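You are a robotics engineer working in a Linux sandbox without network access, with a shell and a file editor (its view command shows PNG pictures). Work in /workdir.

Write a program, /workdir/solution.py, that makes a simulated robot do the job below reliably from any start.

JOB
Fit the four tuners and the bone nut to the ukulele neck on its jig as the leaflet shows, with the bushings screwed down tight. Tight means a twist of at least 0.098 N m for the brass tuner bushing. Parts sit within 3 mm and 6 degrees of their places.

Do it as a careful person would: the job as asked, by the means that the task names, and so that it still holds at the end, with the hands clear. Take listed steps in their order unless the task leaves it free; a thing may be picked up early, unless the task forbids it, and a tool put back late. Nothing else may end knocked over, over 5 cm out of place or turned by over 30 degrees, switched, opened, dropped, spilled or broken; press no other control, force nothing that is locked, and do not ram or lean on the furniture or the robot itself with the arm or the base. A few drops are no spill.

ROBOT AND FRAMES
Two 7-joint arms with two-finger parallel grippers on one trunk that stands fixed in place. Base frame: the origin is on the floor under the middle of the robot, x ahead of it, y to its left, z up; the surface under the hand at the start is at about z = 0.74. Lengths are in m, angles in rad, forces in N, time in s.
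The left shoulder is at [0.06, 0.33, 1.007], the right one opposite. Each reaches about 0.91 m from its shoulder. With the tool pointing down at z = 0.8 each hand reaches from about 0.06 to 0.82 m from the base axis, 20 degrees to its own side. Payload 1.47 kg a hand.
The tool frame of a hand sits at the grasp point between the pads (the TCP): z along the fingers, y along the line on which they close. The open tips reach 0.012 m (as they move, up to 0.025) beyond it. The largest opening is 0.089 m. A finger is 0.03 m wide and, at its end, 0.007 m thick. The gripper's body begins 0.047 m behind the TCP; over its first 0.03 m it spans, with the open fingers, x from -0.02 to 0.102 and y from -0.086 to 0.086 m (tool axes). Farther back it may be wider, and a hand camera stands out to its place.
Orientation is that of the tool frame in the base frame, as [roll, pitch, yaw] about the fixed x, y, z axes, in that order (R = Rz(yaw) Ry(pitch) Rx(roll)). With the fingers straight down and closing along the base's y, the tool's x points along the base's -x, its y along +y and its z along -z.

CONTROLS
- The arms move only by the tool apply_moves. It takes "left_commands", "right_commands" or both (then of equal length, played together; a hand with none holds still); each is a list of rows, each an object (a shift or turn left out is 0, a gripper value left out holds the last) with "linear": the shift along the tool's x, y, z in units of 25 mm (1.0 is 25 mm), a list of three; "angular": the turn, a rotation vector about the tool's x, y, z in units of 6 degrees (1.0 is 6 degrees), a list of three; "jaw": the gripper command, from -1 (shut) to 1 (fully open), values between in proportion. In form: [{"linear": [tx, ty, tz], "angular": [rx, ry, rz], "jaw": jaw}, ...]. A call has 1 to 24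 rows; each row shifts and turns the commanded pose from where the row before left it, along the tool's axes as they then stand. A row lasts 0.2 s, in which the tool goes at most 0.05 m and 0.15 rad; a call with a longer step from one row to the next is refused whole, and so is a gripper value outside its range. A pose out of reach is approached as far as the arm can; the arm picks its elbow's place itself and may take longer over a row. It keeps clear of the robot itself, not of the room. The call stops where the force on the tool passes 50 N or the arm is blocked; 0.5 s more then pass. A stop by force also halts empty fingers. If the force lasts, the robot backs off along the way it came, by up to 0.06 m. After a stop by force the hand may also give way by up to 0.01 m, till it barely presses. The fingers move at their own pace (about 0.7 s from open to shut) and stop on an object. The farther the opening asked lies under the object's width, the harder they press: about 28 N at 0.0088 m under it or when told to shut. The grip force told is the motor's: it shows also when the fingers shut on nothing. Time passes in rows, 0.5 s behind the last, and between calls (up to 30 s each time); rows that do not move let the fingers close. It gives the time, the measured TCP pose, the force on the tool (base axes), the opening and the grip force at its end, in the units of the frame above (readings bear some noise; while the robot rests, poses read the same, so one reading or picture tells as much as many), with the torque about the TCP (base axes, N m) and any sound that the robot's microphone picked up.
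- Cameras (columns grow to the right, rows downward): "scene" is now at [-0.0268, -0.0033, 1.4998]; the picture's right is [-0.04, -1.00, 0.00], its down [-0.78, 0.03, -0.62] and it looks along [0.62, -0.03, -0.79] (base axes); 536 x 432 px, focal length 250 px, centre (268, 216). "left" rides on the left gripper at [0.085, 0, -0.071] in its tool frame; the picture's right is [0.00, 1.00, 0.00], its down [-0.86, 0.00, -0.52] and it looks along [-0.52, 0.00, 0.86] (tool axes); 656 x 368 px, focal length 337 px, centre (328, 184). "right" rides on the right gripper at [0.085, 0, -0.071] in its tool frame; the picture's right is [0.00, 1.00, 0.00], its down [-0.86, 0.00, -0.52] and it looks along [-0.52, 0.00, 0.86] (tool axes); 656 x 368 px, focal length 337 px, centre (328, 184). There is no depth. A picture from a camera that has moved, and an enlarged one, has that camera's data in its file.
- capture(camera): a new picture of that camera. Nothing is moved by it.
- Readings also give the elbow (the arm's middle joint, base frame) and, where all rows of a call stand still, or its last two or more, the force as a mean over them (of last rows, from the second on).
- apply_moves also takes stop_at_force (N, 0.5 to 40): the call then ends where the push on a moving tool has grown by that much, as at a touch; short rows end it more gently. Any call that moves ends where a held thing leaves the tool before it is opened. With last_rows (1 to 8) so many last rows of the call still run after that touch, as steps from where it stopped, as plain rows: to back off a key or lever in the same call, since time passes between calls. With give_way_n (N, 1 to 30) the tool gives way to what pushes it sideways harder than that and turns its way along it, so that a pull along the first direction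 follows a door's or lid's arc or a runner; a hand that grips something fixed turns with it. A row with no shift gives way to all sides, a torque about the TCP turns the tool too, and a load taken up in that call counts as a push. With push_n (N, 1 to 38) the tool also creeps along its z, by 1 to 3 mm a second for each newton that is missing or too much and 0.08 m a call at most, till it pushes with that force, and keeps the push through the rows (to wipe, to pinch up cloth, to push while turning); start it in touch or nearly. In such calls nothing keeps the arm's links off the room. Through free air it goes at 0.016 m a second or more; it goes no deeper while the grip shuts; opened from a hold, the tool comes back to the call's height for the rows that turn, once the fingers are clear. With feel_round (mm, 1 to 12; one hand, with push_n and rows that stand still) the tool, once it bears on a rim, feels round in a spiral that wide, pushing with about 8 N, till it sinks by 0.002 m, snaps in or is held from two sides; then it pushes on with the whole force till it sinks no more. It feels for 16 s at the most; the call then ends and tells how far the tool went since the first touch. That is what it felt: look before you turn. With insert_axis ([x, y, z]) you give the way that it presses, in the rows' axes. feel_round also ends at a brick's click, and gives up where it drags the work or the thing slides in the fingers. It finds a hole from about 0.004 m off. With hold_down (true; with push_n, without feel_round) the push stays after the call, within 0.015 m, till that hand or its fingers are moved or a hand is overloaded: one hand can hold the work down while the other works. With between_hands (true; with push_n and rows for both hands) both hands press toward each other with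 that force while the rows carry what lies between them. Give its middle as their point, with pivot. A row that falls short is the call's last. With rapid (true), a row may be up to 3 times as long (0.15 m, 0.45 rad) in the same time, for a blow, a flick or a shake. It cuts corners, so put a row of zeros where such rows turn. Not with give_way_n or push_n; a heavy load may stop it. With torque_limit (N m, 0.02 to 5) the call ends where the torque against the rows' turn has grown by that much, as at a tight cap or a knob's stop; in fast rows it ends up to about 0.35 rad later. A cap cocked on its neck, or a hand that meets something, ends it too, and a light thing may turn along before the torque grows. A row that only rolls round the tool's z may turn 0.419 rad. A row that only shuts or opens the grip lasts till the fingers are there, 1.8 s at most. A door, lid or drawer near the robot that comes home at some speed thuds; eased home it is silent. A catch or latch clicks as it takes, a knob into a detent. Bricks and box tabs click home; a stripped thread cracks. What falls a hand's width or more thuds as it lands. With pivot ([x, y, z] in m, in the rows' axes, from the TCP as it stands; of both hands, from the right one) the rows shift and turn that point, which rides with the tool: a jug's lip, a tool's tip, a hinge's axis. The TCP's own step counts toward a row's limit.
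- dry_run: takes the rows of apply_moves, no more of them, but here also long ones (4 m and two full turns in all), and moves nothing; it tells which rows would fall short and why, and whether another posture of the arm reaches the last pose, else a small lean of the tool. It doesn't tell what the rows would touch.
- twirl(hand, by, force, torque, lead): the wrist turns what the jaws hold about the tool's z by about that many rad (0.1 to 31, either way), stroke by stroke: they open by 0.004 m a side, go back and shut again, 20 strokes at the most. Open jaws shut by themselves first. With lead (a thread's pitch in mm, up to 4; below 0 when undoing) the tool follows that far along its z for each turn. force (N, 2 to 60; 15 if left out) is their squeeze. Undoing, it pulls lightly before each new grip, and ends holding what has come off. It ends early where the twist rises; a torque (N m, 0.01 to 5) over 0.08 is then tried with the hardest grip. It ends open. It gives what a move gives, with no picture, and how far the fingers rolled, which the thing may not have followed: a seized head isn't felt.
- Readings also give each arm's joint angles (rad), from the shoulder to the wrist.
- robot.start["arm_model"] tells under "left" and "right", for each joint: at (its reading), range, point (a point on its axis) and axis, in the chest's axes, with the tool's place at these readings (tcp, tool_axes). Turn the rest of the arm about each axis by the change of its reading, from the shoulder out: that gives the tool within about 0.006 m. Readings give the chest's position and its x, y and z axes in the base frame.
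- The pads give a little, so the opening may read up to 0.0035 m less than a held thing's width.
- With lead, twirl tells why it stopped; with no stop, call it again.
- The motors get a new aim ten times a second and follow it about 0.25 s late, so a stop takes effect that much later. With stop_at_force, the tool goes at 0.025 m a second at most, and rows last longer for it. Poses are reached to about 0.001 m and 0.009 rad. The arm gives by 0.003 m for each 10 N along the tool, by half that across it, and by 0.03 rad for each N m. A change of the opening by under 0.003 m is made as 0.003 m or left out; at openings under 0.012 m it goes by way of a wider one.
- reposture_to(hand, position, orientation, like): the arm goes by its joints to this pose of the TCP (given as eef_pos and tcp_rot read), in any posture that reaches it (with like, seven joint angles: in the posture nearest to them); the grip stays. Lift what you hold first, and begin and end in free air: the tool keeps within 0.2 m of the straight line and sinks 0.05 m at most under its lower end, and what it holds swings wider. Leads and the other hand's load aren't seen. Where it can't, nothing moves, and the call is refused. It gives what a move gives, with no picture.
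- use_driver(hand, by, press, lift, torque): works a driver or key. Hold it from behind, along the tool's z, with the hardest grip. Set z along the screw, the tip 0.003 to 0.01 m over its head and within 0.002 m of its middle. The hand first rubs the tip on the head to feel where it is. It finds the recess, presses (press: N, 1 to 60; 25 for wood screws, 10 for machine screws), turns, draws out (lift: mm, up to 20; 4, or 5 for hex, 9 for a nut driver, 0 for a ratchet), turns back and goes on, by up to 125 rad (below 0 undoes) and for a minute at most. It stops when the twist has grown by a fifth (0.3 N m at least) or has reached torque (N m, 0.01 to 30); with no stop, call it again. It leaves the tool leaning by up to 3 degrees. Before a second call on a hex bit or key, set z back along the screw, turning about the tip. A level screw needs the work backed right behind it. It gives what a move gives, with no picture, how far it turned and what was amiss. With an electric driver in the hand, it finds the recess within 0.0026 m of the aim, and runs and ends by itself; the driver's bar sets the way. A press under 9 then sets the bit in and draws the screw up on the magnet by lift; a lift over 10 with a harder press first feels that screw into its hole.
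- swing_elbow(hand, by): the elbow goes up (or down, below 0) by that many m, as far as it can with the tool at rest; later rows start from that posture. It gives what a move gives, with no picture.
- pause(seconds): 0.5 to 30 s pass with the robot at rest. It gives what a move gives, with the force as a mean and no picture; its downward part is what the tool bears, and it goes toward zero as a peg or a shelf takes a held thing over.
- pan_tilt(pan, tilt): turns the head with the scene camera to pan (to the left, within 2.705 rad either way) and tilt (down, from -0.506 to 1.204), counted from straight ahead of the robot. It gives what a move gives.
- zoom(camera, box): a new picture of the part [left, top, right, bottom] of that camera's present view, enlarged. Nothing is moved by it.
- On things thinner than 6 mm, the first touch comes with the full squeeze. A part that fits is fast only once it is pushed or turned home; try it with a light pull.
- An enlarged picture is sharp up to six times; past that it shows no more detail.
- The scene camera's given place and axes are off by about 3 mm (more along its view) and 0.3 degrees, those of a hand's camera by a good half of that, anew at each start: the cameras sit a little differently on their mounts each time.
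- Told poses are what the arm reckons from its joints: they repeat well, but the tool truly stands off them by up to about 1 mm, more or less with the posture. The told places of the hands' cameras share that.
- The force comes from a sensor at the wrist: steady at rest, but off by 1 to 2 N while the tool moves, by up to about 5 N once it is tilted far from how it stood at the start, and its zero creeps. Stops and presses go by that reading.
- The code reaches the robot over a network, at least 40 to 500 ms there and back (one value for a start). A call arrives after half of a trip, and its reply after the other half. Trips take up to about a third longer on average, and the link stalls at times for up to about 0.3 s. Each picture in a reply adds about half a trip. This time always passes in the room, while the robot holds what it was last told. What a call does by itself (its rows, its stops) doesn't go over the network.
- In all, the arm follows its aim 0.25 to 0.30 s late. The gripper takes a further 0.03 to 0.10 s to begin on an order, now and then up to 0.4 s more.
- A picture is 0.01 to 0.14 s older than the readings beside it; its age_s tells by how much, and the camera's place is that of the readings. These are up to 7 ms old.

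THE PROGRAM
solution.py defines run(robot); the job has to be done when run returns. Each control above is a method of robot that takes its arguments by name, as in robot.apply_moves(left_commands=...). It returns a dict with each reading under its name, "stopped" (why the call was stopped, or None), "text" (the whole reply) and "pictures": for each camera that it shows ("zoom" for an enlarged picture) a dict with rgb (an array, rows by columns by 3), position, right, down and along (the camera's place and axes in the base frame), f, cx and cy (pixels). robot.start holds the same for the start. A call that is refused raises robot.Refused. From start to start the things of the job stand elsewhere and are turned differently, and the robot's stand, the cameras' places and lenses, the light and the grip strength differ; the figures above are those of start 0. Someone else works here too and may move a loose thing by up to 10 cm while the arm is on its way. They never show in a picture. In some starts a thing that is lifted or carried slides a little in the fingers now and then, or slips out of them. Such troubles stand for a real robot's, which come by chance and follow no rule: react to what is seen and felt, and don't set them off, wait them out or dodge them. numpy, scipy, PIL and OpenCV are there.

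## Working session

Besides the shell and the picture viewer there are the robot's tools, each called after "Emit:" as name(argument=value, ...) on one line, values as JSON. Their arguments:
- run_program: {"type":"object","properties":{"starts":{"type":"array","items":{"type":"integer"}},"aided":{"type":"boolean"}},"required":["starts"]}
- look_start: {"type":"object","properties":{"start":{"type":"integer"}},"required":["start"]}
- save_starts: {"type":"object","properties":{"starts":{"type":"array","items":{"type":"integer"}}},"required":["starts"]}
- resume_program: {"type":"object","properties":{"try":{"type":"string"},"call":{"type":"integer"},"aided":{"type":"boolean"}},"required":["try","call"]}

Start 0 reads:
clock: 0.0
left_eef_pos: [0.4174, 0.2005, 1.0468]
left_tcp_rot: [-3.141, 0.002, -3.142]
left_force: [0.0, 0.0, 0.0]
left_torque: [0.0, 0.0, 0.0]
left_grip_width: 0.0888
left_gripper_force: 0.0
left_joint angles: [1.372, -0.536, -0.808, 2.133, -0.384, 1.408, -2.438]
left_elbow: [0.074, 0.4541, 1.2768]
right_eef_pos: [0.4507, -0.1048, 1.0479]
right_tcp_rot: [3.142, 0.0, 3.141]
right_force: [0.0, 0.0, 0.0]
right_torque: [0.0, 0.0, 0.0]
right_grip_width: 0.0888
right_gripper_force: 0.3
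right_joint angles: [0.546, -0.098, -0.023, 1.916, -0.002, 1.323, -2.616]
right_elbow: [0.0809, -0.3191, 1.3039]
chest position: [-0.0001, -0.0, 1.0069]
chest axes: [[1.0, 0.0, 0.0], [0.0, 1.0, 0.0], [0.0, 0.0, 1.0]]
head pan, tilt: [-0.044, 0.904]
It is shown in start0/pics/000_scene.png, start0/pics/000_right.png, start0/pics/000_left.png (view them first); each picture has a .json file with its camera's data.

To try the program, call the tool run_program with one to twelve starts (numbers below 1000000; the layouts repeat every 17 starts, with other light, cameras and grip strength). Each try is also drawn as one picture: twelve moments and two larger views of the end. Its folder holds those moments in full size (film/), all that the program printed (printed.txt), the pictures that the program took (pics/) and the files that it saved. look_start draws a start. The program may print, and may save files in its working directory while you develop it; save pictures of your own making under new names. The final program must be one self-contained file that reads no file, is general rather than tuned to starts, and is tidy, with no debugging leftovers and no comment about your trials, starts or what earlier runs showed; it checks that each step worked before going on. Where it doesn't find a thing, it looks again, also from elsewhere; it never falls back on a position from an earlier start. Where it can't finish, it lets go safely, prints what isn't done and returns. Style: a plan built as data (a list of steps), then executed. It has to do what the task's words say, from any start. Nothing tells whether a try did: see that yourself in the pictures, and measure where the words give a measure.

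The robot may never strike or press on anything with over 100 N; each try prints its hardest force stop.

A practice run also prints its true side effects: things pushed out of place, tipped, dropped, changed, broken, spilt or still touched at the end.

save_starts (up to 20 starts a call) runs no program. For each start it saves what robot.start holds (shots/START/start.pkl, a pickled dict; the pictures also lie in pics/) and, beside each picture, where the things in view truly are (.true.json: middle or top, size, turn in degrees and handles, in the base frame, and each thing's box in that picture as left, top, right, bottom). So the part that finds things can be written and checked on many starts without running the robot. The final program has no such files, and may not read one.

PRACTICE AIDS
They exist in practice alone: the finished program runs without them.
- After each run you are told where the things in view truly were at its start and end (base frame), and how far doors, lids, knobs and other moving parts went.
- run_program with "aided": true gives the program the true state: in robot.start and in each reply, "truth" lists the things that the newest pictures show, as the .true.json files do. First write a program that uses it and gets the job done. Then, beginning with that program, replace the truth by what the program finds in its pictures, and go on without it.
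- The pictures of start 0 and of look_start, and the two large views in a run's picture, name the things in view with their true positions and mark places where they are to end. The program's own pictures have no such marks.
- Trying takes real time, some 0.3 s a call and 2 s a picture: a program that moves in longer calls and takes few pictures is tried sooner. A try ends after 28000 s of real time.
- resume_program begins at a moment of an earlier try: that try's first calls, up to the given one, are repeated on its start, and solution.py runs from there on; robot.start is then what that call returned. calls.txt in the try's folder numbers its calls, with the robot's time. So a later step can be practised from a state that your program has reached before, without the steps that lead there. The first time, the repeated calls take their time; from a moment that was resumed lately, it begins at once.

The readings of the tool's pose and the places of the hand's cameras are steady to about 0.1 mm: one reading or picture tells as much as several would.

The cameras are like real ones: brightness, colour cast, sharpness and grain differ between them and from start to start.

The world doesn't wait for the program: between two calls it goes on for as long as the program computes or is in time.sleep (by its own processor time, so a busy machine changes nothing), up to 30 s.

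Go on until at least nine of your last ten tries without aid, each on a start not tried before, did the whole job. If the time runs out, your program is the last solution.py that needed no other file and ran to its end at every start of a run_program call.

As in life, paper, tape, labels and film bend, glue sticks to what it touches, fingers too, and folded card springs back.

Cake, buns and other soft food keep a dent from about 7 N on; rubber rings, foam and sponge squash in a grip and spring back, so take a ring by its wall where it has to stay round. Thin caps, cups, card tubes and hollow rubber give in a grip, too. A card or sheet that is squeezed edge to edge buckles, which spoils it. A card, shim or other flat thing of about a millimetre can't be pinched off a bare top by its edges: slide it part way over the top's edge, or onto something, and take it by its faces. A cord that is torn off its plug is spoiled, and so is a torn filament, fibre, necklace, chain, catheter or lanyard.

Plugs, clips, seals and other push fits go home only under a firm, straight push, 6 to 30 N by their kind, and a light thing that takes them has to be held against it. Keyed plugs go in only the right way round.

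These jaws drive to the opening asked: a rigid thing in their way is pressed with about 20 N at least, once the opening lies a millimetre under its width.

```bash
cd /workdir; ls -laR . | head -50; cat start0/pics/*.json; nproc; free -g; python3 -c "import cv2, scipy, numpy; print(cv2.__version__, scipy.__version__, numpy.__version__)"
```

```text
.:
total 16
drwxr-xr-x  4 agent agent 4096 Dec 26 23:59 .
drwxr-xr-x 22 root  root  4096 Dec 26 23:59 ..
drwxr-xr-x  2 agent agent 4096 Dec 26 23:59 pics
drwxr-xr-x  3 agent agent 4096 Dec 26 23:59 start0

./pics:
total 8
drwxr-xr-x 2 agent agent 4096 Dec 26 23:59 .
drwxr-xr-x 4 agent agent 4096 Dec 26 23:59 ..

./start0:
total 12
drwxr-xr-x 3 agent agent 4096 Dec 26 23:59 .
drwxr-xr-x 4 agent agent 4096 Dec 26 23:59 ..
drwxr-xr-x 2 agent agent 4096 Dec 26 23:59 pics

./start0/pics:
total 1040
drwxr-xr-x 2 agent agent   4096 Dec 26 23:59 .
drwxr-xr-x 3 agent agent   4096 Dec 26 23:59 ..
-rw-r--r-- 1 agent agent    197 Jan  1  1970 000_left.json
-rw-r--r-- 1 agent agent 379162 Jan  1  1970 000_left.png
-rw-r--r-- 1 agent agent    196 Jan  1  1970 000_right.json
-rw-r--r-- 1 agent agent 326393 Jan  1  1970 000_right.png
-rw-r--r-- 1 agent agent    200 Jan  1  1970 000_scene.json
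-rw-r--r-- 1 agent agent 334419 Jan  1  1970 000_scene.png
{"position": [0.3327, 0.2003, 1.1173], "right": [-0.0008, 1.0, -0.0011], "down": [0.8553, 0.0013, 0.5181], "along": [0.5181, -0.0005, -0.8553], "f": 337.0, "cx": 328.0, "cy": 184.0, "age_s": 0.027}{"position": [0.3656, -0.104, 1.1182], "right": [-0.0001, 1.0, -0.001], "down": [0.8559, 0.0006, 0.5171], "along": [0.5171, -0.0009, -0.8559], "f": 337.0, "cx": 328.0, "cy": 184.0, "age_s": 0.037}{"position": [-0.0268, -0.0033, 1.4998], "right": [-0.0442, -0.999, 0.0], "down": [-0.7848, 0.0348, -0.6188], "along": [0.6182, -0.0274, -0.7856], "f": 249.6, "cx": 268.0, "cy": 216.0, "age_s": 0.023}2
               total        used        free      shared  buff/cache   available
Mem:               3           0           3           0           0           3
Swap:              0           0           0
4.12.0 1.16.1 2.3.5
```

View /workdir/start0/pics/000_scene.png

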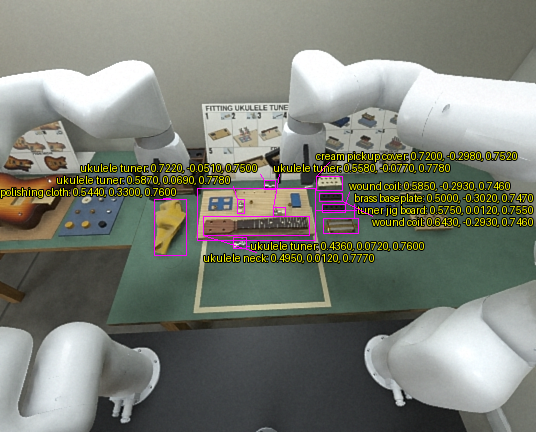

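View /workdir/start0/pics/000_right.png

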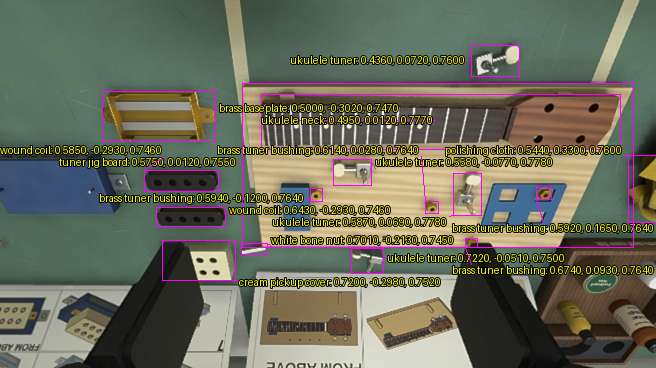

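View /workdir/start0/pics/000_left.png

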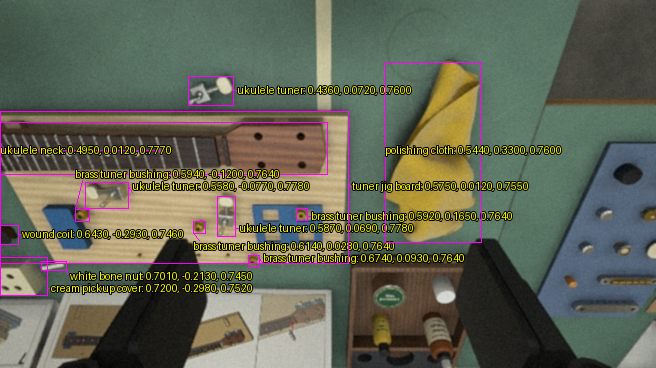

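Emit:
save_starts(starts=[0,1,2,3,4,5,6,7,8,9,10,11,12,13,14,15,16])

```text
shots/0: start.pkl, pics/000_scene.true.json, pics/000_right.true.json, pics/000_left.true.json
shots/1: start.pkl, pics/000_scene.true.json, pics/000_right.true.json, pics/000_left.true.json
shots/2: start.pkl, pics/000_scene.true.json, pics/000_right.true.json, pics/000_left.true.json
shots/3: start.pkl, pics/000_scene.true.json, pics/000_right.true.json, pics/000_left.true.json
shots/4: start.pkl, pics/000_scene.true.json, pics/000_right.true.json, pics/000_left.true.json
shots/5: start.pkl, pics/000_scene.true.json, pics/000_right.true.json, pics/000_left.true.json
shots/6: start.pkl, pics/000_scene.true.json, pics/000_right.true.json, pics/000_left.true.json
shots/7: start.pkl, pics/000_scene.true.json, pics/000_right.true.json, pics/000_left.true.json
shots/8: start.pkl, pics/000_scene.true.json, pics/000_right.true.json, pics/000_left.true.json
shots/9: start.pkl, pics/000_scene.true.json, pics/000_right.true.json, pics/000_left.true.json
shots/10: start.pkl, pics/000_scene.true.json, pics/000_right.true.json, pics/000_left.true.json
shots/11: start.pkl, pics/000_scene.true.json, pics/000_right.true.json, pics/000_left.true.json
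shots/12: start.pkl, pics/000_scene.true.json, pics/000_right.true.json, pics/000_left.true.json
shots/13: start.pkl, pics/000_scene.true.json, pics/000_right.true.json, pics/000_left.true.json
shots/14: start.pkl, pics/000_scene.true.json, pics/000_right.true.json, pics/000_left.true.json
shots/15: start.pkl, pics/000_scene.true.json, pics/000_right.true.json, pics/000_left.true.json
shots/16: start.pkl, pics/000_scene.true.json, pics/000_right.true.json, pics/000_left.true.json
```

Emit:
look_start(start=1)

```text
clock: 0.0
left_eef_pos: [0.4052, 0.2241, 1.0507]
left_tcp_rot: [3.142, 0.0, -3.14]
left_force: [0.0, 0.0, 0.0]
left_torque: [0.0, 0.0, 0.0]
left_grip_width: 0.0888
left_gripper_force: 0.1
left_joint angles: [0.644, -0.421, -0.283, 2.192, -0.117, 1.358, -2.73]
left_elbow: [0.0099, 0.3861, 1.2949]
right_eef_pos: [0.4484, -0.1119, 1.045]
right_tcp_rot: [-3.141, -0.002, 3.14]
right_force: [0.0, 0.0, 0.0]
right_torque: [0.0, 0.0, 0.0]
right_grip_width: 0.0888
right_gripper_force: 0.1
right_joint angles: [0.62, -0.115, -0.101, 1.943, -0.01, 1.314, -2.62]
right_elbow: [0.0779, -0.3242, 1.304]
chest position: [0.0, 0.0001, 1.007]
chest axes: [[1.0, 0.0004, 0.0], [-0.0004, 1.0, 0.0], [0.0, 0.0, 1.0]]
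head pan, tilt: [0.258, 0.962]
pictures: runs/002_start1/pics/000_scene.png, runs/002_start1/pics/000_right.png, runs/002_start1/pics/000_left.png
```

```bash
cd /workdir; cat shots/0/pics/000_right.true.json; echo; python3 -c "
import pickle
d=pickle.load(open('shots/0/start.pkl','rb'))
for k,v in d.items():
    if k!='pictures': print(k, ':', v)
print({k:{a:(b if a!='rgb' else b.shape) for a,b in v.items()} for k,v in d['pictures'].items()})
"
```

```text
{"time_s": 0.0, "things": [{"name": "ukulele tuner", "centre": [0.436, 0.072, 0.76], "size": [0.02, 0.045, 0.04], "yaw": 18.0, "tilt": 0, "foot_top_z": [0.74, 0.78], "box": [471, 45, 519, 76]}, {"name": "ukulele tuner", "centre": [0.587, 0.069, 0.778], "size": [0.02, 0.045, 0.04], "yaw": 81.0, "tilt": 0, "foot_top_z": [0.758, 0.798], "box": [453, 173, 481, 215]}, {"name": "ukulele tuner", "centre": [0.558, -0.077, 0.778], "size": [0.02, 0.045, 0.04], "yaw": -180.0, "tilt": 0, "foot_top_z": [0.758, 0.798], "box": [333, 159, 371, 185]}, {"name": "ukulele tuner", "centre": [0.722, -0.051, 0.75], "size": [0.02, 0.045, 0.04], "yaw": -62.0, "tilt": 90, "foot_top_z": [0.74, 0.76], "box": [351, 248, 383, 273]}, {"name": "ukulele neck", "centre": [0.495, 0.012, 0.777], "size": [0.371, 0.059, 0.019], "yaw": -90.0, "tilt": 0, "foot_top_z": [0.768, 0.787], "box": [261, 94, 620, 149]}, {"name": "white bone nut", "centre": [0.701, -0.213, 0.745], "size": [0.006, 0.036, 0.011], "yaw": 14.0, "tilt": 0, "foot_top_z": [0.74, 0.751], "box": [241, 243, 267, 254]}, {"name": "brass tuner bushing", "centre": [0.592, 0.165, 0.764], "size": [0.015, 0.015, 0.012], "yaw": -118.0, "tilt": 0, "foot_top_z": [0.758, 0.769], "box": [536, 187, 551, 199]}, {"name": "brass tuner bushing", "centre": [0.614, 0.028, 0.764], "size": [0.015, 0.015, 0.012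], "yaw": 83.0, "tilt": 0, "foot_top_z": [0.758, 0.769], "box": [425, 201, 438, 213]}, {"name": "brass tuner bushing", "centre": [0.674, 0.093, 0.764], "size": [0.015, 0.015, 0.012], "yaw": -150.0, "tilt": 0, "foot_top_z": [0.758, 0.769], "box": [465, 238, 477, 247]}, {"name": "brass tuner bushing", "centre": [0.594, -0.12, 0.764], "size": [0.015, 0.015, 0.012], "yaw": 82.0, "tilt": 0, "foot_top_z": [0.758, 0.769], "box": [310, 188, 322, 201]}, {"name": "polishing cloth", "centre": [0.544, 0.33, 0.76], "corners": [[0.409, 0.322, 0.741], [0.623, 0.301, 0.771], [0.631, 0.373, 0.753], [0.422, 0.364, 0.741]], "top_z": 0.795, "own_corners": [[0.553, 0.29, 0.741], [0.618, 0.35, 0.741], [0.566, 0.271, 0.765], [0.422, 0.364, 0.741]], "lies_open": 0.22, "box": [628, 155, 656, 222]}, {"name": "tuner jig board", "centre": [0.575, 0.012, 0.755], "size": [0.42, 0.225, 0.031], "yaw": -90.0, "tilt": 0, "foot_top_z": [0.74, 0.771], "box": [242, 83, 633, 247]}, {"name": "brass baseplate", "centre": [0.5, -0.302, 0.747], "size": [0.129, 0.057, 0.014], "yaw": -90.0, "tilt": 0, "foot_top_z": [0.74, 0.754], "box": [102, 91, 215, 141]}, {"name": "wound coil", "centre": [0.585, -0.293, 0.746], "size": [0.088, 0.024, 0.013], "yaw": -90.0, "tilt": 0, "foot_top_z": [0.74, 0.753], "box": [144, 170, 218, 191]}, {"name": "wound coil", "centre": [0.643, -0.293, 0.746], "size": [0.088, 0.024, 0.013], "yaw": -90.0, "tilt": 0, "foot_top_z": [0.74, 0.753], "box": [156, 207, 225, 226]}, {"name": "cream pickup cover", "centre": [0.72, -0.298, 0.752], "size": [0.097, 0.057, 0.024], "yaw": -90.0, "tilt": 0, "foot_top_z": [0.74, 0.764], "box": [162, 240, 235, 280]}]}
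stopped : None
text : clock: 0.0
left_eef_pos: [0.4174, 0.2005, 1.0468]
left_tcp_rot: [-3.141, 0.002, -3.142]
left_force: [0.0, 0.0, 0.0]
left_torque: [0.0, 0.0, 0.0]
left_grip_width: 0.0888
left_gripper_force: 0.0
left_joint angles: [1.372, -0.536, -0.808, 2.133, -0.384, 1.408, -2.438]
left_elbow: [0.074, 0.4541, 1.2768]
right_eef_pos: [0.4507, -0.1048, 1.0479]
right_tcp_rot: [3.142, 0.0, 3.141]
right_force: [0.0, 0.0, 0.0]
right_torque: [0.0, 0.0, 0.0]
right_grip_width: 0.0888
right_gripper_force: 0.3
right_joint angles: [0.546, -0.098, -0.023, 1.916, -0.002, 1.323, -2.616]
right_elbow: [0.0809, -0.3191, 1.3039]
chest position: [-0.0001, -0.0, 1.0069]
chest axes: [[1.0, 0.0, 0.0], [0.0, 1.0, 0.0], [0.0, 0.0, 1.0]]
head pan, tilt: [-0.044, 0.904]
clock : 0.0
left_eef_pos : [0.4174, 0.2005, 1.0468]
left_tcp_rot : [-3.141, 0.002, -3.142]
left_force : [0.0, 0.0, 0.0]
left_torque : [0.0, 0.0, 0.0]
left_grip_width : 0.0888
left_gripper_force : 0.0
left_joint angles : [1.372, -0.536, -0.808, 2.133, -0.384, 1.408, -2.438]
left_elbow : [0.074, 0.4541, 1.2768]
right_eef_pos : [0.4507, -0.1048, 1.0479]
right_tcp_rot : [3.142, 0.0, 3.141]
right_force : [0.0, 0.0, 0.0]
right_torque : [0.0, 0.0, 0.0]
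right_grip_width : 0.0888
right_gripper_force : 0.3
right_joint angles : [0.546, -0.098, -0.023, 1.916, -0.002, 1.323, -2.616]
right_elbow : [0.0809, -0.3191, 1.3039]
chest position : [-0.0001, -0.0, 1.0069]
chest axes : [[1.0, 0.0, 0.0], [0.0, 1.0, 0.0], [0.0, 0.0, 1.0]]
head pan, tilt : [-0.044, 0.904]
arm_model : {'left': {'at': [1.37131, -0.53582, -0.80791, 2.13332, -0.38397, 1.40918, -2.43735], 'range': [[-3.05433, 3.05433], [-2.02458, 2.05949], [-3.05433, 3.05433], [-0.05236, 3.15905], [-3.05433, 3.05433], [-1.65806, 3.10669], [-3.05433, 3.05433]], 'point': [[0.06, 0.33, 0.0], [0.06, 0.33, 0.0], [0.0304, 0.4766, 0.2519], [0.0737, 0.4536, 0.2705], [0.3591, 0.2496, 0.2866], [0.3591, 0.2496, 0.2866], [0.4172, 0.2005, 0.1896]], 'axis': [[0.0, 0.0, -1.0], [0.9802, 0.1982, 0.0], [0.1012, -0.5005, -0.8598], [0.5541, 0.7461, -0.3691], [-0.7529, 0.6384, 0.1601], [0.6468, 0.7627, 0.0007], [-0.0011, 0.0, 1.0]], 'slides': [False, False, False, False, False, False, False], 'tcp': [0.4174, 0.2005, 0.0398], 'tool_axes': [[-1.0, -0.0008, -0.0011], [-0.0008, 1.0, 0.0], [0.0011, 0.0, -1.0]]}, 'right': {'at': [0.54681, -0.09721, -0.02269, 1.91602, -0.00244, 1.32296, -2.61695], 'range': [[-3.05433, 3.05433], [-2.02458, 2.05949], [-3.05433, 3.05433], [-0.05236, 3.15905], [-3.05433, 3.05433], [-1.65806, 3.10669], [-3.05433, 3.05433]], 'point': [[0.06, -0.33, 0.0], [0.06, -0.33, 0.0], [0.0357, -0.3448, 0.2916], [0.081, -0.3186, 0.2967], [0.3849, -0.1429, 0.2878], [0.3849, -0.1429, 0.2878], [0.4506, -0.1049, 0.1907]], 'axis': [[0.0, 0.0, 1.0], [-0.52, 0.8542, 0.0], [-0.0828, -0.0504, 0.9953], [-0.5005, 0.8657, 0.0022], [0.839, 0.4857, -0.2455], [-0.501, 0.8654, -0.0001], [-0.0002, -0.0003, -1.0]], 'slides': [False, False, False, False, False, False, False], 'tcp': [0.4506, -0.1049, 0.0409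], 'tool_axes': [[-1.0, -0.0002, 0.0002], [-0.0002, 1.0, -0.0003], [-0.0002, -0.0003, -1.0]]}}
{'scene': {'position': array([-0.0268, -0.0033,  1.4998]), 'right': array([-0.0442, -0.999 ,  0.    ]), 'down': array([-0.7848,  0.0348, -0.6188]), 'along': array([ 0.6182, -0.0274, -0.7856]), 'f': 249.6, 'cx': 268.0, 'cy': 216.0, 'age_s': 0.023, 'rgb': (432, 536, 3)}, 'right': {'position': array([ 0.3656, -0.104 ,  1.1182]), 'right': array([-1.e-04,  1.e+00, -1.e-03]), 'down': array([8.559e-01, 6.000e-04, 5.171e-01]), 'along': array([ 0.5171, -0.0009, -0.8559]), 'f': 337.0, 'cx': 328.0, 'cy': 184.0, 'age_s': 0.037, 'rgb': (368, 656, 3)}, 'left': {'position': array([0.3327, 0.2003, 1.1173]), 'right': array([-8.0e-04,  1.0e+00, -1.1e-03]), 'down': array([0.8553, 0.0013, 0.5181]), 'along': array([ 5.181e-01, -5.000e-04, -8.553e-01]), 'f': 337.0, 'cx': 328.0, 'cy': 184.0, 'age_s': 0.027, 'rgb': (368, 656, 3)}}
```

View /workdir/runs/002_start1/pics/000_right.png

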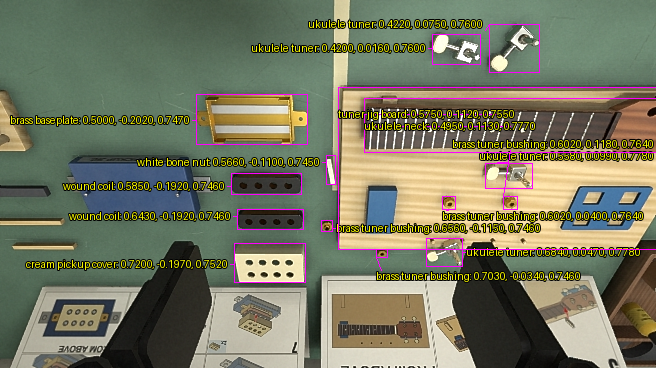

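View /workdir/runs/002_start1/pics/000_scene.png

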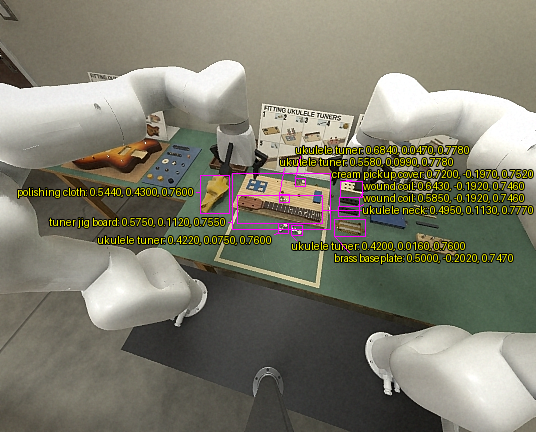

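```bash
cd /workdir; cat > tab.py <<'E'
import json,pickle
for s in range(17):
    seen={}
    for c in ['scene','right','left']:
        for t in json.load(open(f'shots/{s}/pics/000_{c}.true.json'))['things']:
            seen[(t['name'],tuple(t['centre']))]=t
    d=pickle.load(open(f'shots/{s}/start.pkl','rb'))
    print('---',s,d['left_eef_pos'],d['right_eef_pos'],d['head pan, tilt'],d['chest position'],[round(d['pictures'][c]['f'],1) for c in ['scene','left','right']])
    for k in sorted(seen):
        t=seen[k]
        if any(w in k[0] for w in ['tuner','neck','nut']): print('  ',k[0],t['centre'],t.get('yaw'),t.get('tilt'),t.get('foot_top_z'))
    print('   others:',sorted(set(k[0] for k in seen if not any(w in k[0] for w in ['tuner','neck','nut']))))
E
python3 tab.py
```

```text
--- 0 [0.4174, 0.2005, 1.0468] [0.4507, -0.1048, 1.0479] [-0.044, 0.904] [-0.0001, -0.0, 1.0069] [249.6, 337.0, 337.0]
   brass tuner bushing [0.592, 0.165, 0.764] -118.0 0 [0.758, 0.769]
   brass tuner bushing [0.594, -0.12, 0.764] 82.0 0 [0.758, 0.769]
   brass tuner bushing [0.614, 0.028, 0.764] 83.0 0 [0.758, 0.769]
   brass tuner bushing [0.674, 0.093, 0.764] -150.0 0 [0.758, 0.769]
   tuner jig board [0.575, 0.012, 0.755] -90.0 0 [0.74, 0.771]
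   ukulele neck [0.495, 0.012, 0.777] -90.0 0 [0.768, 0.787]
   ukulele tuner [0.436, 0.072, 0.76] 18.0 0 [0.74, 0.78]
   ukulele tuner [0.558, -0.077, 0.778] -180.0 0 [0.758, 0.798]
   ukulele tuner [0.587, 0.069, 0.778] 81.0 0 [0.758, 0.798]
   ukulele tuner [0.722, -0.051, 0.75] -62.0 90 [0.74, 0.76]
   white bone nut [0.701, -0.213, 0.745] 14.0 0 [0.74, 0.751]
   others: ['brass baseplate', 'cream pickup cover', 'polishing cloth', 'wound coil']
--- 1 [0.4052, 0.2241, 1.0507] [0.4484, -0.1119, 1.045] [0.258, 0.962] [0.0, 0.0001, 1.007] [205.1, 337.0, 337.0]
   brass tuner bushing [0.602, 0.04, 0.764] -88.0 0 [0.758, 0.769]
   brass tuner bushing [0.602, 0.118, 0.764] -9.0 0 [0.758, 0.769]
   brass tuner bushing [0.656, -0.115, 0.746] -29.0 180 [0.74, 0.752]
   brass tuner bushing [0.703, -0.034, 0.746] -109.0 0 [0.74, 0.751]
   tuner jig board [0.575, 0.112, 0.755] -90.0 0 [0.74, 0.771]
   ukulele neck [0.495, 0.113, 0.777] -90.0 0 [0.768, 0.787]
   ukulele tuner [0.42, 0.016, 0.76] 165.0 0 [0.74, 0.78]
   ukulele tuner [0.422, 0.075, 0.76] -123.0 0 [0.74, 0.78]
   ukulele tuner [0.558, 0.099, 0.778] -180.0 0 [0.758, 0.798]
   ukulele tuner [0.684, 0.047, 0.778] -150.0 0 [0.758, 0.798]
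   white bone nut [0.566, -0.11, 0.745] 100.0 0 [0.74, 0.751]
   others: ['brass baseplate', 'cream pickup cover', 'polishing cloth', 'wound coil']
--- 2 [0.423, 0.1876, 1.0543] [0.3943, -0.2418, 1.0842] [-0.017, 0.93] [-0.0003, -0.0001, 1.007] [255.7, 337.0, 337.0]
   brass tuner bushing [0.596, -0.179, 0.764] 105.0 0 [0.758, 0.769]
   brass tuner bushing [0.61, -0.03, 0.764] 58.0 0 [0.758, 0.769]
   brass tuner bushing [0.63, -0.108, 0.764] 28.0 0 [0.758, 0.769]
   brass tuner bushing [0.673, -0.123, 0.764] -7.0 0 [0.758, 0.769]
   tuner jig board [0.575, 0.012, 0.755] -90.0 0 [0.74, 0.771]
   ukulele neck [0.495, 0.013, 0.777] -90.0 0 [0.768, 0.787]
   ukulele tuner [0.403, 0.004, 0.76] 76.0 0 [0.74, 0.78]
   ukulele tuner [0.558, 0.074, 0.778] -180.0 0 [0.758, 0.798]
   ukulele tuner [0.573, -0.086, 0.778] -145.0 0 [0.758, 0.798]
   ukulele tuner [0.606, 0.077, 0.778] -16.0 0 [0.758, 0.798]
   white bone nut [0.698, 0.073, 0.745] -166.0 0 [0.74, 0.751]
   others: ['brass baseplate', 'polishing cloth', 'wax tin', 'wound coil']
--- 3 [0.5315, 0.0905, 0.9853] [0.3978, -0.237, 1.0761] [-0.157, 0.923] [0.0001, -0.0001, 1.0068] [245.5, 337.0, 337.0]
   brass tuner bushing [0.618, -0.072, 0.764] 143.0 0 [0.758, 0.769]
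   brass tuner bushing [0.633, -0.222, 0.764] 46.0 0 [0.758, 0.769]
   brass tuner bushing [0.679, -0.028, 0.764] 24.0 0 [0.758, 0.769]
   brass tuner bushing [0.697, -0.175, 0.746] -120.0 0 [0.74, 0.751]
   tuner jig board [0.575, -0.038, 0.755] -90.0 0 [0.74, 0.771]
   ukulele neck [0.495, -0.037, 0.777] -90.0 0 [0.768, 0.787]
   ukulele neck leaflet [0.865, -0.052, 0.873] -91.0 0 [0.74, 1.005]
   ukulele tuner [0.408, -0.072, 0.76] -131.0 0 [0.74, 0.78]
   ukulele tuner [0.558, 0.024, 0.778] -180.0 0 [0.758, 0.798]
   ukulele tuner [0.584, -0.076, 0.778] 175.0 0 [0.758, 0.798]
   ukulele tuner [0.713, -0.11, 0.76] -127.0 0 [0.74, 0.78]
   white bone nut [0.626, -0.023, 0.763] -107.0 0 [0.758, 0.769]
   others: ['brass baseplate', 'polishing cloth', 'wax tin', 'white spray cap']
--- 4 [0.4296, 0.1728, 1.0136] [0.4337, -0.1624, 1.0462] [0.049, 0.721] [-0.0, 0.0, 1.007] [234.1, 337.0, 337.0]
   brass tuner bushing [0.616, -0.211, 0.747] -54.0 104 [0.738, 0.756]
   brass tuner bushing [0.701, -0.106, 0.764] 103.0 0 [0.758, 0.769]
   brass tuner bushing [0.728, -0.051, 0.764] -174.0 0 [0.758, 0.769]
   tuner jig board [0.675, 0.012, 0.755] -90.0 0 [0.74, 0.771]
   ukulele neck [0.595, 0.013, 0.777] -90.0 0 [0.768, 0.787]
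   ukulele tuner [0.507, 0.009, 0.76] 122.0 0 [0.74, 0.78]
   ukulele tuner [0.658, -0.001, 0.778] -180.0 0 [0.758, 0.798]
   ukulele tuner [0.658, 0.074, 0.778] -180.0 0 [0.758, 0.798]
   ukulele tuner [0.721, 0.04, 0.778] -89.0 0 [0.758, 0.798]
   white bone nut [0.701, 0.001, 0.763] -60.0 0 [0.758, 0.769]
   others: ['brass baseplate', 'polishing cloth', 'wound coil']
--- 5 [0.4247, 0.184, 1.0727] [0.4361, -0.1531, 1.0654] [-0.077, 0.888] [-0.0, -0.0002, 1.007] [218.7, 337.0, 337.0]
   brass tuner bushing [0.638, -0.205, 0.747] -178.0 96 [0.736, 0.757]
   brass tuner bushing [0.651, 0.165, 0.764] 13.0 0 [0.758, 0.769]
   brass tuner bushing [0.699, -0.07, 0.764] 28.0 0 [0.758, 0.769]
   brass tuner bushing [0.722, -0.142, 0.764] 163.0 0 [0.758, 0.769]
   tuner jig board [0.625, 0.012, 0.755] -90.0 0 [0.74, 0.771]
   ukulele neck [0.545, 0.013, 0.777] -90.0 0 [0.768, 0.787]
   ukulele tuner [0.465, -0.041, 0.76] -141.0 0 [0.74, 0.78]
   ukulele tuner [0.609, -0.06, 0.778] -136.0 0 [0.758, 0.798]
   ukulele tuner [0.632, 0.076, 0.778] 139.0 0 [0.758, 0.798]
   ukulele tuner [0.672, -0.022, 0.778] -150.0 0 [0.758, 0.798]
   white bone nut [0.707, -0.205, 0.758] -168.0 55 [0.74, 0.776]
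   others: ['brass baseplate', 'polishing cloth', 'wound coil']
--- 6 [0.382, 0.0822, 1.0728] [0.3932, -0.2446, 1.0835] [-0.051, 0.895] [-0.0, 0.0, 1.007] [243.8, 337.0, 337.0]
   brass tuner bushing [0.627, 0.052, 0.764] -170.0 0 [0.758, 0.769]
   brass tuner bushing [0.67, -0.139, 0.764] 129.0 0 [0.758, 0.769]
   brass tuner bushing [0.672, -0.184, 0.764] 25.0 0 [0.758, 0.769]
   brass tuner bushing [0.73, -0.034, 0.764] 48.0 0 [0.758, 0.769]
   tuner jig board [0.625, -0.088, 0.755] -90.0 0 [0.74, 0.771]
   ukulele neck [0.545, -0.087, 0.777] -90.0 0 [0.768, 0.787]
   ukulele tuner [0.458, -0.141, 0.76] -5.0 0 [0.74, 0.78]
   ukulele tuner [0.614, -0.001, 0.778] -115.0 0 [0.758, 0.798]
   ukulele tuner [0.63, -0.118, 0.778] 4.0 0 [0.758, 0.798]
   ukulele tuner [0.755, -0.288, 0.76] -4.0 0 [0.74, 0.78]
   white bone nut [0.662, -0.292, 0.763] 76.0 0 [0.758, 0.769]
   others: ['brass baseplate', 'polishing cloth', 'wound coil']
--- 7 [0.3819, 0.0867, 1.0671] [0.3835, -0.2587, 1.0572] [-0.155, 0.869] [-0.0, -0.0001, 1.007] [265.6, 337.0, 337.0]
   brass tuner bushing [0.563, -0.24, 0.764] 7.0 0 [0.758, 0.769]
   brass tuner bushing [0.602, -0.077, 0.764] 148.0 0 [0.758, 0.769]
   brass tuner bushing [0.613, -0.018, 0.764] -45.0 0 [0.758, 0.769]
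   brass tuner bushing [0.636, -0.271, 0.764] 1.0 0 [0.758, 0.769]
   tuner jig board [0.575, -0.088, 0.755] -90.0 0 [0.74, 0.771]
   ukulele neck [0.495, -0.087, 0.777] -90.0 0 [0.768, 0.787]
   ukulele tuner [0.4, -0.144, 0.76] 144.0 0 [0.74, 0.78]
   ukulele tuner [0.401, -0.067, 0.76] 16.0 0 [0.74, 0.78]
   ukulele tuner [0.557, -0.345, 0.762] -5.0 90 [0.74, 0.785]
   ukulele tuner [0.558, -0.176, 0.778] -180.0 0 [0.758, 0.798]
   white bone nut [0.647, -0.313, 0.755] -165.0 33 [0.74, 0.769]
   others: ['brass baseplate', 'polishing cloth', 'wound coil']
--- 8 [0.4572, 0.2094, 1.0386] [0.4471, -0.1197, 1.0336] [-0.023, 0.939] [-0.0001, -0.0, 1.0071] [212.0, 337.0, 337.0]
   brass tuner bushing [0.572, 0.172, 0.764] -60.0 0 [0.758, 0.769]
   brass tuner bushing [0.632, 0.062, 0.764] -46.0 0 [0.758, 0.769]
   brass tuner bushing [0.678, 0.036, 0.764] 126.0 0 [0.758, 0.769]
   brass tuner bushing [0.707, -0.061, 0.746] -143.0 0 [0.74, 0.751]
   tuner jig board [0.575, 0.012, 0.755] -90.0 0 [0.74, 0.771]
   ukulele neck [0.495, 0.012, 0.777] -90.0 0 [0.768, 0.787]
   ukulele tuner [0.391, 0.0, 0.76] 141.0 0 [0.74, 0.78]
   ukulele tuner [0.558, 0.073, 0.778] -180.0 0 [0.758, 0.798]
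   ukulele tuner [0.585, -0.012, 0.778] -96.0 0 [0.758, 0.798]
   ukulele tuner [0.622, -0.1, 0.778] -138.0 0 [0.758, 0.798]
   white bone nut [0.68, -0.193, 0.763] -177.0 0 [0.758, 0.769]
   others: ['brass baseplate', 'polishing cloth', 'wax tin', 'wound coil']
--- 9 [0.3904, 0.2498, 1.0731] [0.4452, -0.1272, 1.0614] [0.236, 0.73] [0.0, 0.0, 1.0069] [213.7, 337.0, 337.0]
   brass tuner bushing [0.603, 0.166, 0.764] 98.0 0 [0.758, 0.769]
   brass tuner bushing [0.656, 0.256, 0.764] 139.0 0 [0.758, 0.769]
   brass tuner bushing [0.695, -0.1, 0.746] 79.0 0 [0.74, 0.751]
   tuner jig board [0.575, 0.112, 0.755] -90.0 0 [0.74, 0.771]
   ukulele neck [0.495, 0.113, 0.777] -90.0 0 [0.768, 0.787]
   ukulele tuner [0.558, 0.024, 0.778] -180.0 0 [0.758, 0.798]
   ukulele tuner [0.558, 0.099, 0.778] -180.0 0 [0.758, 0.798]
   ukulele tuner [0.558, 0.174, 0.778] -180.0 0 [0.758, 0.798]
   ukulele tuner [0.656, 0.011, 0.778] 106.0 0 [0.758, 0.798]
   white bone nut [0.634, -0.088, 0.763] -110.0 0 [0.758, 0.769]
   others: ['brass baseplate', 'cream pickup cover', 'polishing cloth', 'wound coil']
--- 10 [0.3738, 0.1166, 1.0791] [0.5586, -0.2973, 1.0175] [0.106, 0.813] [0.0, 0.0001, 1.0071] [249.0, 337.0, 337.0]
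   brass tuner bushing [0.677, -0.064, 0.764] 113.0 0 [0.758, 0.769]
   brass tuner bushing [0.701, -0.029, 0.764] -7.0 0 [0.758, 0.769]
   brass tuner bushing [0.712, 0.022, 0.764] 128.0 0 [0.758, 0.769]
   brass tuner bushing [0.734, 0.088, 0.764] 118.0 0 [0.758, 0.769]
   tuner jig board [0.625, -0.038, 0.755] -90.0 0 [0.74, 0.771]
   ukulele neck [0.545, -0.037, 0.777] -90.0 0 [0.768, 0.787]
   ukulele tuner [0.477, -0.054, 0.76] 70.0 0 [0.74, 0.78]
   ukulele tuner [0.482, 0.026, 0.76] -22.0 0 [0.74, 0.78]
   ukulele tuner [0.626, -0.122, 0.778] -151.0 0 [0.758, 0.798]
   ukulele tuner [0.675, -0.12, 0.778] -167.0 0 [0.758, 0.798]
   white bone nut [0.579, -0.26, 0.755] 166.0 38 [0.74, 0.771]
   others: ['brass baseplate', 'cream pickup cover', 'polishing cloth', 'wound coil']
--- 11 [0.4271, 0.1783, 1.0091] [0.4214, -0.1915, 1.0161] [0.094, 0.721] [0.0001, 0.0001, 1.007] [210.7, 337.0, 337.0]
   brass tuner bushing [0.665, -0.034, 0.764] 142.0 0 [0.758, 0.769]
   brass tuner bushing [0.685, 0.009, 0.764] 75.0 0 [0.758, 0.769]
   brass tuner bushing [0.719, 0.058, 0.764] -74.0 0 [0.758, 0.769]
   brass tuner bushing [0.724, -0.24, 0.764] -83.0 0 [0.758, 0.769]
   tuner jig board [0.625, -0.038, 0.755] -90.0 0 [0.74, 0.771]
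   ukulele neck [0.545, -0.037, 0.777] -90.0 0 [0.768, 0.787]
   ukulele tuner [0.473, -0.043, 0.76] 64.0 0 [0.74, 0.78]
   ukulele tuner [0.603, -0.138, 0.778] 10.0 0 [0.758, 0.798]
   ukulele tuner [0.62, 0.044, 0.778] -45.0 0 [0.758, 0.798]
   ukulele tuner [0.691, -0.115, 0.778] 77.0 0 [0.758, 0.798]
   white bone nut [0.734, -0.018, 0.763] -34.0 0 [0.758, 0.769]
   others: ['brass baseplate', 'polishing cloth', 'wax tin', 'wound coil']
--- 12 [0.389, 0.2509, 1.0688] [0.4411, -0.1385, 0.9883] [-0.01, 0.902] [0.0001, 0.0001, 1.0072] [210.6, 337.0, 337.0]
   brass tuner bushing [0.603, 0.189, 0.764] 139.0 0 [0.758, 0.769]
   brass tuner bushing [0.704, 0.085, 0.764] -132.0 0 [0.758, 0.769]
   brass tuner bushing [0.724, 0.169, 0.764] -50.0 0 [0.758, 0.769]
   brass tuner bushing [0.755, 0.122, 0.746] -120.0 180 [0.74, 0.752]
   tuner jig board [0.625, 0.062, 0.755] -90.0 0 [0.74, 0.771]
   ukulele neck [0.545, 0.062, 0.777] -90.0 0 [0.768, 0.787]
   ukulele tuner [0.473, 0.079, 0.76] -137.0 0 [0.74, 0.78]
   ukulele tuner [0.608, 0.048, 0.778] -180.0 0 [0.758, 0.798]
   ukulele tuner [0.634, 0.108, 0.778] 90.0 0 [0.758, 0.798]
   ukulele tuner [0.773, 0.025, 0.75] -87.0 90 [0.74, 0.76]
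   white bone nut [0.661, 0.06, 0.763] -53.0 0 [0.758, 0.769]
   others: ['brass baseplate', 'cream pickup cover', 'polishing cloth', 'wound coil']
--- 13 [0.4372, 0.1526, 1.0045] [0.4282, -0.1762, 1.0079] [-0.087, 0.915] [0.0002, 0.0001, 1.007] [201.6, 337.0, 337.0]
   brass tuner bushing [0.623, 0.072, 0.764] -144.0 0 [0.758, 0.769]
   brass tuner bushing [0.634, -0.07, 0.764] 7.0 0 [0.758, 0.769]
   brass tuner bushing [0.638, -0.013, 0.764] 159.0 0 [0.758, 0.769]
   brass tuner bushing [0.706, -0.087, 0.746] -151.0 0 [0.74, 0.751]
   tuner jig board [0.575, 0.012, 0.755] -90.0 0 [0.74, 0.771]
   ukulele neck [0.495, 0.013, 0.777] -90.0 0 [0.768, 0.787]
   ukulele tuner [0.427, -0.062, 0.76] -127.0 0 [0.74, 0.78]
   ukulele tuner [0.558, -0.001, 0.778] -180.0 0 [0.758, 0.798]
   ukulele tuner [0.587, -0.064, 0.778] -108.0 0 [0.758, 0.798]
   ukulele tuner [0.597, -0.225, 0.75] -169.0 90 [0.74, 0.76]
   white bone nut [0.702, -0.177, 0.743] 10.0 90 [0.74, 0.746]
   others: ['brass baseplate', 'cream pickup cover', 'polishing cloth', 'wound coil']
--- 14 [0.4325, 0.1646, 1.0025] [0.4223, -0.1897, 1.0079] [0.009, 0.953] [0.0001, -0.0001, 1.0071] [260.8, 337.0, 337.0]
   brass tuner bushing [0.629, -0.04, 0.764] 123.0 0 [0.758, 0.769]
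   brass tuner bushing [0.631, 0.012, 0.764] 38.0 0 [0.758, 0.769]
   brass tuner bushing [0.652, 0.085, 0.764] -42.0 0 [0.758, 0.769]
   brass tuner bushing [0.697, -0.107, 0.746] -136.0 0 [0.74, 0.751]
   tuner jig board [0.575, -0.038, 0.755] -90.0 0 [0.74, 0.771]
   ukulele neck [0.495, -0.037, 0.777] -90.0 0 [0.768, 0.787]
   ukulele tuner [0.425, -0.11, 0.76] 125.0 0 [0.74, 0.78]
   ukulele tuner [0.558, 0.024, 0.778] -180.0 0 [0.758, 0.798]
   ukulele tuner [0.579, -0.113, 0.778] 137.0 0 [0.758, 0.798]
   ukulele tuner [0.58, -0.235, 0.778] -6.0 0 [0.758, 0.798]
   white bone nut [0.681, -0.236, 0.763] 170.0 0 [0.758, 0.769]
   others: ['brass baseplate', 'polishing cloth', 'wax tin', 'wound coil']
--- 15 [0.4262, 0.1804, 1.016] [0.42, -0.1949, 1.0441] [-0.11, 0.909] [0.0, -0.0001, 1.0071] [275.8, 337.0, 337.0]
   brass tuner bushing [0.563, 0.089, 0.764] -66.0 0 [0.758, 0.769]
   brass tuner bushing [0.621, -0.032, 0.764] 36.0 0 [0.758, 0.769]
   brass tuner bushing [0.634, -0.132, 0.764] -76.0 0 [0.758, 0.769]
   brass tuner bushing [0.676, 0.06, 0.764] -105.0 0 [0.758, 0.769]
   tuner jig board [0.575, -0.038, 0.755] -90.0 0 [0.74, 0.771]
   ukulele neck [0.495, -0.037, 0.777] -90.0 0 [0.768, 0.787]
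   ukulele tuner [0.426, -0.136, 0.76] 174.0 0 [0.74, 0.78]
   ukulele tuner [0.558, -0.126, 0.778] -180.0 0 [0.758, 0.798]
   ukulele tuner [0.558, 0.024, 0.778] -180.0 0 [0.758, 0.798]
   ukulele tuner [0.64, -0.237, 0.778] 100.0 0 [0.758, 0.798]
   white bone nut [0.685, -0.062, 0.763] -48.0 0 [0.758, 0.769]
   others: ['brass baseplate', 'polishing cloth', 'wax tin', 'wound coil']
--- 16 [0.4449, 0.1275, 1.0409] [0.4337, -0.1612, 1.0733] [0.005, 0.93] [-0.0, -0.0001, 1.0071] [249.7, 337.0, 337.0]
   brass tuner bushing [0.639, 0.05, 0.764] 91.0 0 [0.758, 0.769]
   brass tuner bushing [0.654, -0.098, 0.764] -75.0 0 [0.758, 0.769]
   brass tuner bushing [0.675, 0.115, 0.764] -70.0 0 [0.758, 0.769]
   brass tuner bushing [0.705, -0.061, 0.746] -61.0 180 [0.74, 0.752]
   tuner jig board [0.575, 0.012, 0.755] -90.0 0 [0.74, 0.771]
   ukulele neck [0.495, 0.013, 0.777] -90.0 0 [0.768, 0.787]
   ukulele tuner [0.397, -0.016, 0.76] 61.0 0 [0.74, 0.78]
   ukulele tuner [0.558, -0.001, 0.778] -180.0 0 [0.758, 0.798]
   ukulele tuner [0.559, 0.073, 0.778] -15.0 0 [0.758, 0.798]
   ukulele tuner [0.622, -0.046, 0.778] -12.0 0 [0.758, 0.798]
   white bone nut [0.701, -0.217, 0.745] 48.0 0 [0.74, 0.751]
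   others: ['brass baseplate', 'polishing cloth', 'wax tin', 'wound coil']
```

```bash
cd /workdir; mkdir -p dev; cat > dev/lib0.py <<'E'
import numpy as np, pickle, json
from scipy.spatial.transform import Rotation as Rot
from PIL import Image

def rpy(r): return Rot.from_euler('xyz', r).as_matrix()
DOWN = np.diag([-1.0, 1.0, -1.0])
def Rz(a): return Rot.from_rotvec([0,0,a]).as_matrix()
def Ry(a): return Rot.from_rotvec([0,a,0]).as_matrix()
def Rx(a): return Rot.from_rotvec([a,0,0]).as_matrix()
class Bot:
    def __init__(s, robot):
        s.r = robot; s.st = dict(robot.start); s.n = 0
    def up(s, d):
        s.st.update(d); return d
    def pose(s, h):
        return np.array(s.st[h+'_eef_pos']), rpy(s.st[h+'_tcp_rot'])
    def move(s, h, p=None, R=None, jaw=None, step=0.04, astep=0.13, **kw):
        p0, R0 = s.pose(h)
        p = p0 if p is None else np.array(p, float); R = R0 if R is None else R
        rv = Rot.from_matrix(R0.T @ R).as_rotvec()
        n = max(1, int(np.ceil(max(np.linalg.norm(p-p0)/step, np.linalg.norm(rv)/astep))))
        rows = []
        for i in range(n):
            Ri = R0 @ Rot.from_rotvec(rv*i/n).as_matrix()
            row = {'linear': list(Ri.T @ (p-p0)/n/0.025), 'angular': list(rv/n/np.radians(6))}
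            if jaw is not None: row['jaw'] = jaw
            rows.append(row)
        for i in range(0, n, 24):
            d = s.up(s.r.apply_moves(**{h+'_commands': rows[i:i+24]}, **kw))
            if d['stopped']: print('stopped', d['stopped']); break
        return d
    def save(s, pic, name):
        Image.fromarray(pic['rgb']).save(name+'.png')
        json.dump({k:(v.tolist() if hasattr(v,'tolist') else v) for k,v in pic.items() if k!='rgb'}, open(name+'.json','w'))
E
cat dev/lib0.py > solution.py; cat >> solution.py <<'E'
def run(robot):
    b = Bot(robot)
    d = b.move('left', [0.40, 0.30, 1.05], DOWN)
    print(d['text']); print(d.keys())
    d = b.move('right', [0.62, 0.0, 1.0], Ry(-0.9) @ DOWN)
    print(d['text'])
    d = robot.capture(camera='right')
    print(d['text'])
    for box in ([164,92,492,276],):
        d = robot.zoom(camera='right', box=box)
        print(d['text'], d['pictures']['zoom']['rgb'].shape)
    d = b.move('right', [0.55, 0.0, 0.95], Ry(-0.9) @ DOWN)
    d = robot.capture(camera='right')
    d = b.move('right', [0.70, 0.0, 0.95], Ry(-0.3) @ DOWN)
    d = robot.capture(camera='right')
    d = b.move('right', [0.62, -0.3, 1.0], DOWN)
    d = robot.capture(camera='scene')
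    d = robot.zoom(camera='scene', box=[195,95,335,200])
    print(d['text'], d['pictures']['zoom']['rgb'].shape)
E
```

```text
(no output)
```

Emit:
run_program(starts=[0])

```text
start 0: the program ran to its end; ended at 11 s after 11 calls; force stops 0; side effects: none; picture: runs/003_start0/film.png
truly, at the start (base frame, m): ukulele tuner middle [0.436, 0.072, 0.76], turned 18.0 degrees; ukulele tuner middle [0.587, 0.069, 0.778], turned 81.0 degrees; ukulele tuner middle [0.558, -0.077, 0.778], turned -180.0 degrees; ukulele tuner middle [0.722, -0.051, 0.75], turned -62.0 degrees; ukulele neck middle [0.495, 0.012, 0.777], turned -90.0 degrees; white bone nut middle [0.701, -0.213, 0.745], turned 14.0 degrees; brass tuner bushing middle [0.592, 0.165, 0.764], turned -118.0 degrees; brass tuner bushing middle [0.614, 0.028, 0.764], turned 83.0 degrees; brass tuner bushing middle [0.674, 0.093, 0.764], turned -150.0 degrees; brass tuner bushing middle [0.594, -0.12, 0.764], turned 82.0 degrees; polishing cloth middle [0.544, 0.33, 0.76], its own corners [[0.553, 0.29, 0.741], [0.618, 0.35, 0.741], [0.566, 0.271, 0.765], [0.422, 0.364, 0.741]], 22% lying open; tuner jig board middle [0.575, 0.012, 0.755], turned -90.0 degrees; brass baseplate middle [0.5, -0.302, 0.747], turned -90.0 degrees; wound coil middle [0.585, -0.293, 0.746], turned -90.0 degrees; wound coil middle [0.643, -0.293, 0.746], turned -90.0 degrees; cream pickup cover middle [0.72, -0.298, 0.752], turned -90.0 degrees
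truly, at the end (base frame, m): ukulele tuner middle [0.436, 0.072, 0.76], turned 18.0 degrees; ukulele tuner middle [0.587, 0.069, 0.778], turned 81.0 degrees; ukulele tuner middle [0.558, -0.077, 0.778], turned -180.0 degrees; ukulele tuner middle [0.722, -0.051, 0.75], turned -62.0 degrees; ukulele neck middle [0.495, 0.012, 0.777], turned -90.0 degrees; white bone nut middle [0.701, -0.213, 0.745], turned 14.0 degrees; brass tuner bushing middle [0.592, 0.165, 0.764], turned -118.0 degrees; brass tuner bushing middle [0.614, 0.028, 0.764], turned 83.0 degrees; brass tuner bushing middle [0.674, 0.093, 0.764], turned -150.0 degrees; brass tuner bushing middle [0.594, -0.12, 0.764], turned 82.0 degrees; wound coil middle [0.643, -0.293, 0.746], turned -90.0 degrees; wound coil middle [0.585, -0.293, 0.746], turned -90.0 degrees; cream pickup cover middle [0.72, -0.298, 0.752], turned -90.0 degrees; brass baseplate middle [0.5, -0.302, 0.747], turned -90.0 degrees; polishing cloth middle [0.544, 0.33, 0.76], its own corners [[0.553, 0.29, 0.741], [0.618, 0.35, 0.741], [0.566, 0.271, 0.765], [0.422, 0.364, 0.741]], 22% lying open; bass pickup leaflet middle [0.877, -0.457, 0.873], turned -90.0 degrees
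clock: 1.3
left_eef_pos: [0.3997, 0.3, 1.0501]
left_tcp_rot: [-3.139, 0.002, -3.142]
left_force: [-0.1, -0.3, 0.3]
left_torque: [0.04, 0.0, 0.0]
left_grip_width: 0.0888
left_gripper_force: 0.1
left_joint angles: [1.189, -0.757, -0.777, 2.22, -0.503, 1.52, -2.548]
left_elbow: [0.0289, 0.5051, 1.246]
right_eef_pos: [0.4507, -0.1048, 1.0479]
right_tcp_rot: [3.142, 0.0, 3.141]
right_force: [-0.2, -0.2, 0.0]
right_torque: [0.04, -0.04, -0.01]
right_grip_width: 0.0888
right_gripper_force: 0.0
right_joint angles: [0.546, -0.098, -0.023, 1.916, -0.002, 1.323, -2.616]
right_elbow: [0.0809, -0.3191, 1.3039]
left joints allow a turn about the tool's z of: [1.396, -6.283]
chest position: [-0.0001, -0.0, 1.0069]
chest axes: [[1.0, 0.0001, 0.0], [-0.0001, 1.0, 0.0], [0.0, 0.0, 1.0]]
head pan, tilt: [-0.044, 0.904]
dict_keys(['stopped', 'text', 'clock', 'left_eef_pos', 'left_tcp_rot', 'left_force', 'left_torque', 'left_grip_width', 'left_gripper_force', 'left_joint angles', 'left_elbow', 'right_eef_pos', 'right_tcp_rot', 'right_force', 'right_torque', 'right_grip_width', 'right_gripper_force', 'right_joint angles', 'right_elbow', "left joints allow a turn about the tool's z of", 'chest position', 'chest axes', 'head pan, tilt', 'pictures'])
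clock: 3.8
left_eef_pos: [0.4001, 0.3, 1.0502]
left_tcp_rot: [-3.141, 0.002, -3.14]
left_force: [0.0, 0.0, 0.3]
left_torque: [-0.01, -0.01, 0.0]
left_grip_width: 0.0888
left_gripper_force: 0.0
left_joint angles: [1.189, -0.754, -0.778, 2.218, -0.503, 1.52, -2.548]
left_elbow: [0.0289, 0.5051, 1.246]
right_eef_pos: [0.6195, 0.0007, 1.0005]
right_tcp_rot: [-3.14, 0.902, -3.136]
right_force: [1.6, 0.6, -0.2]
right_torque: [-0.05, 0.12, -0.06]
right_grip_width: 0.0888
right_gripper_force: 0.2
right_joint angles: [0.63, 0.232, -0.028, 1.929, -1.225, 0.485, -1.553]
right_elbow: [0.156, -0.261, 1.2799]
right joints allow a turn about the tool's z of: [4.712, -1.396]
chest position: [-0.0001, -0.0, 1.0069]
chest axes: [[1.0, 0.0, 0.0], [0.0, 1.0, 0.0], [0.0, 0.0, 1.0]]
head pan, tilt: [-0.044, 0.904]
taken
2.00 times; it has an f, cx and cy of its own (368, 656, 3)
3.83 times; it has an f, cx and cy of its own (432, 536, 3)
```

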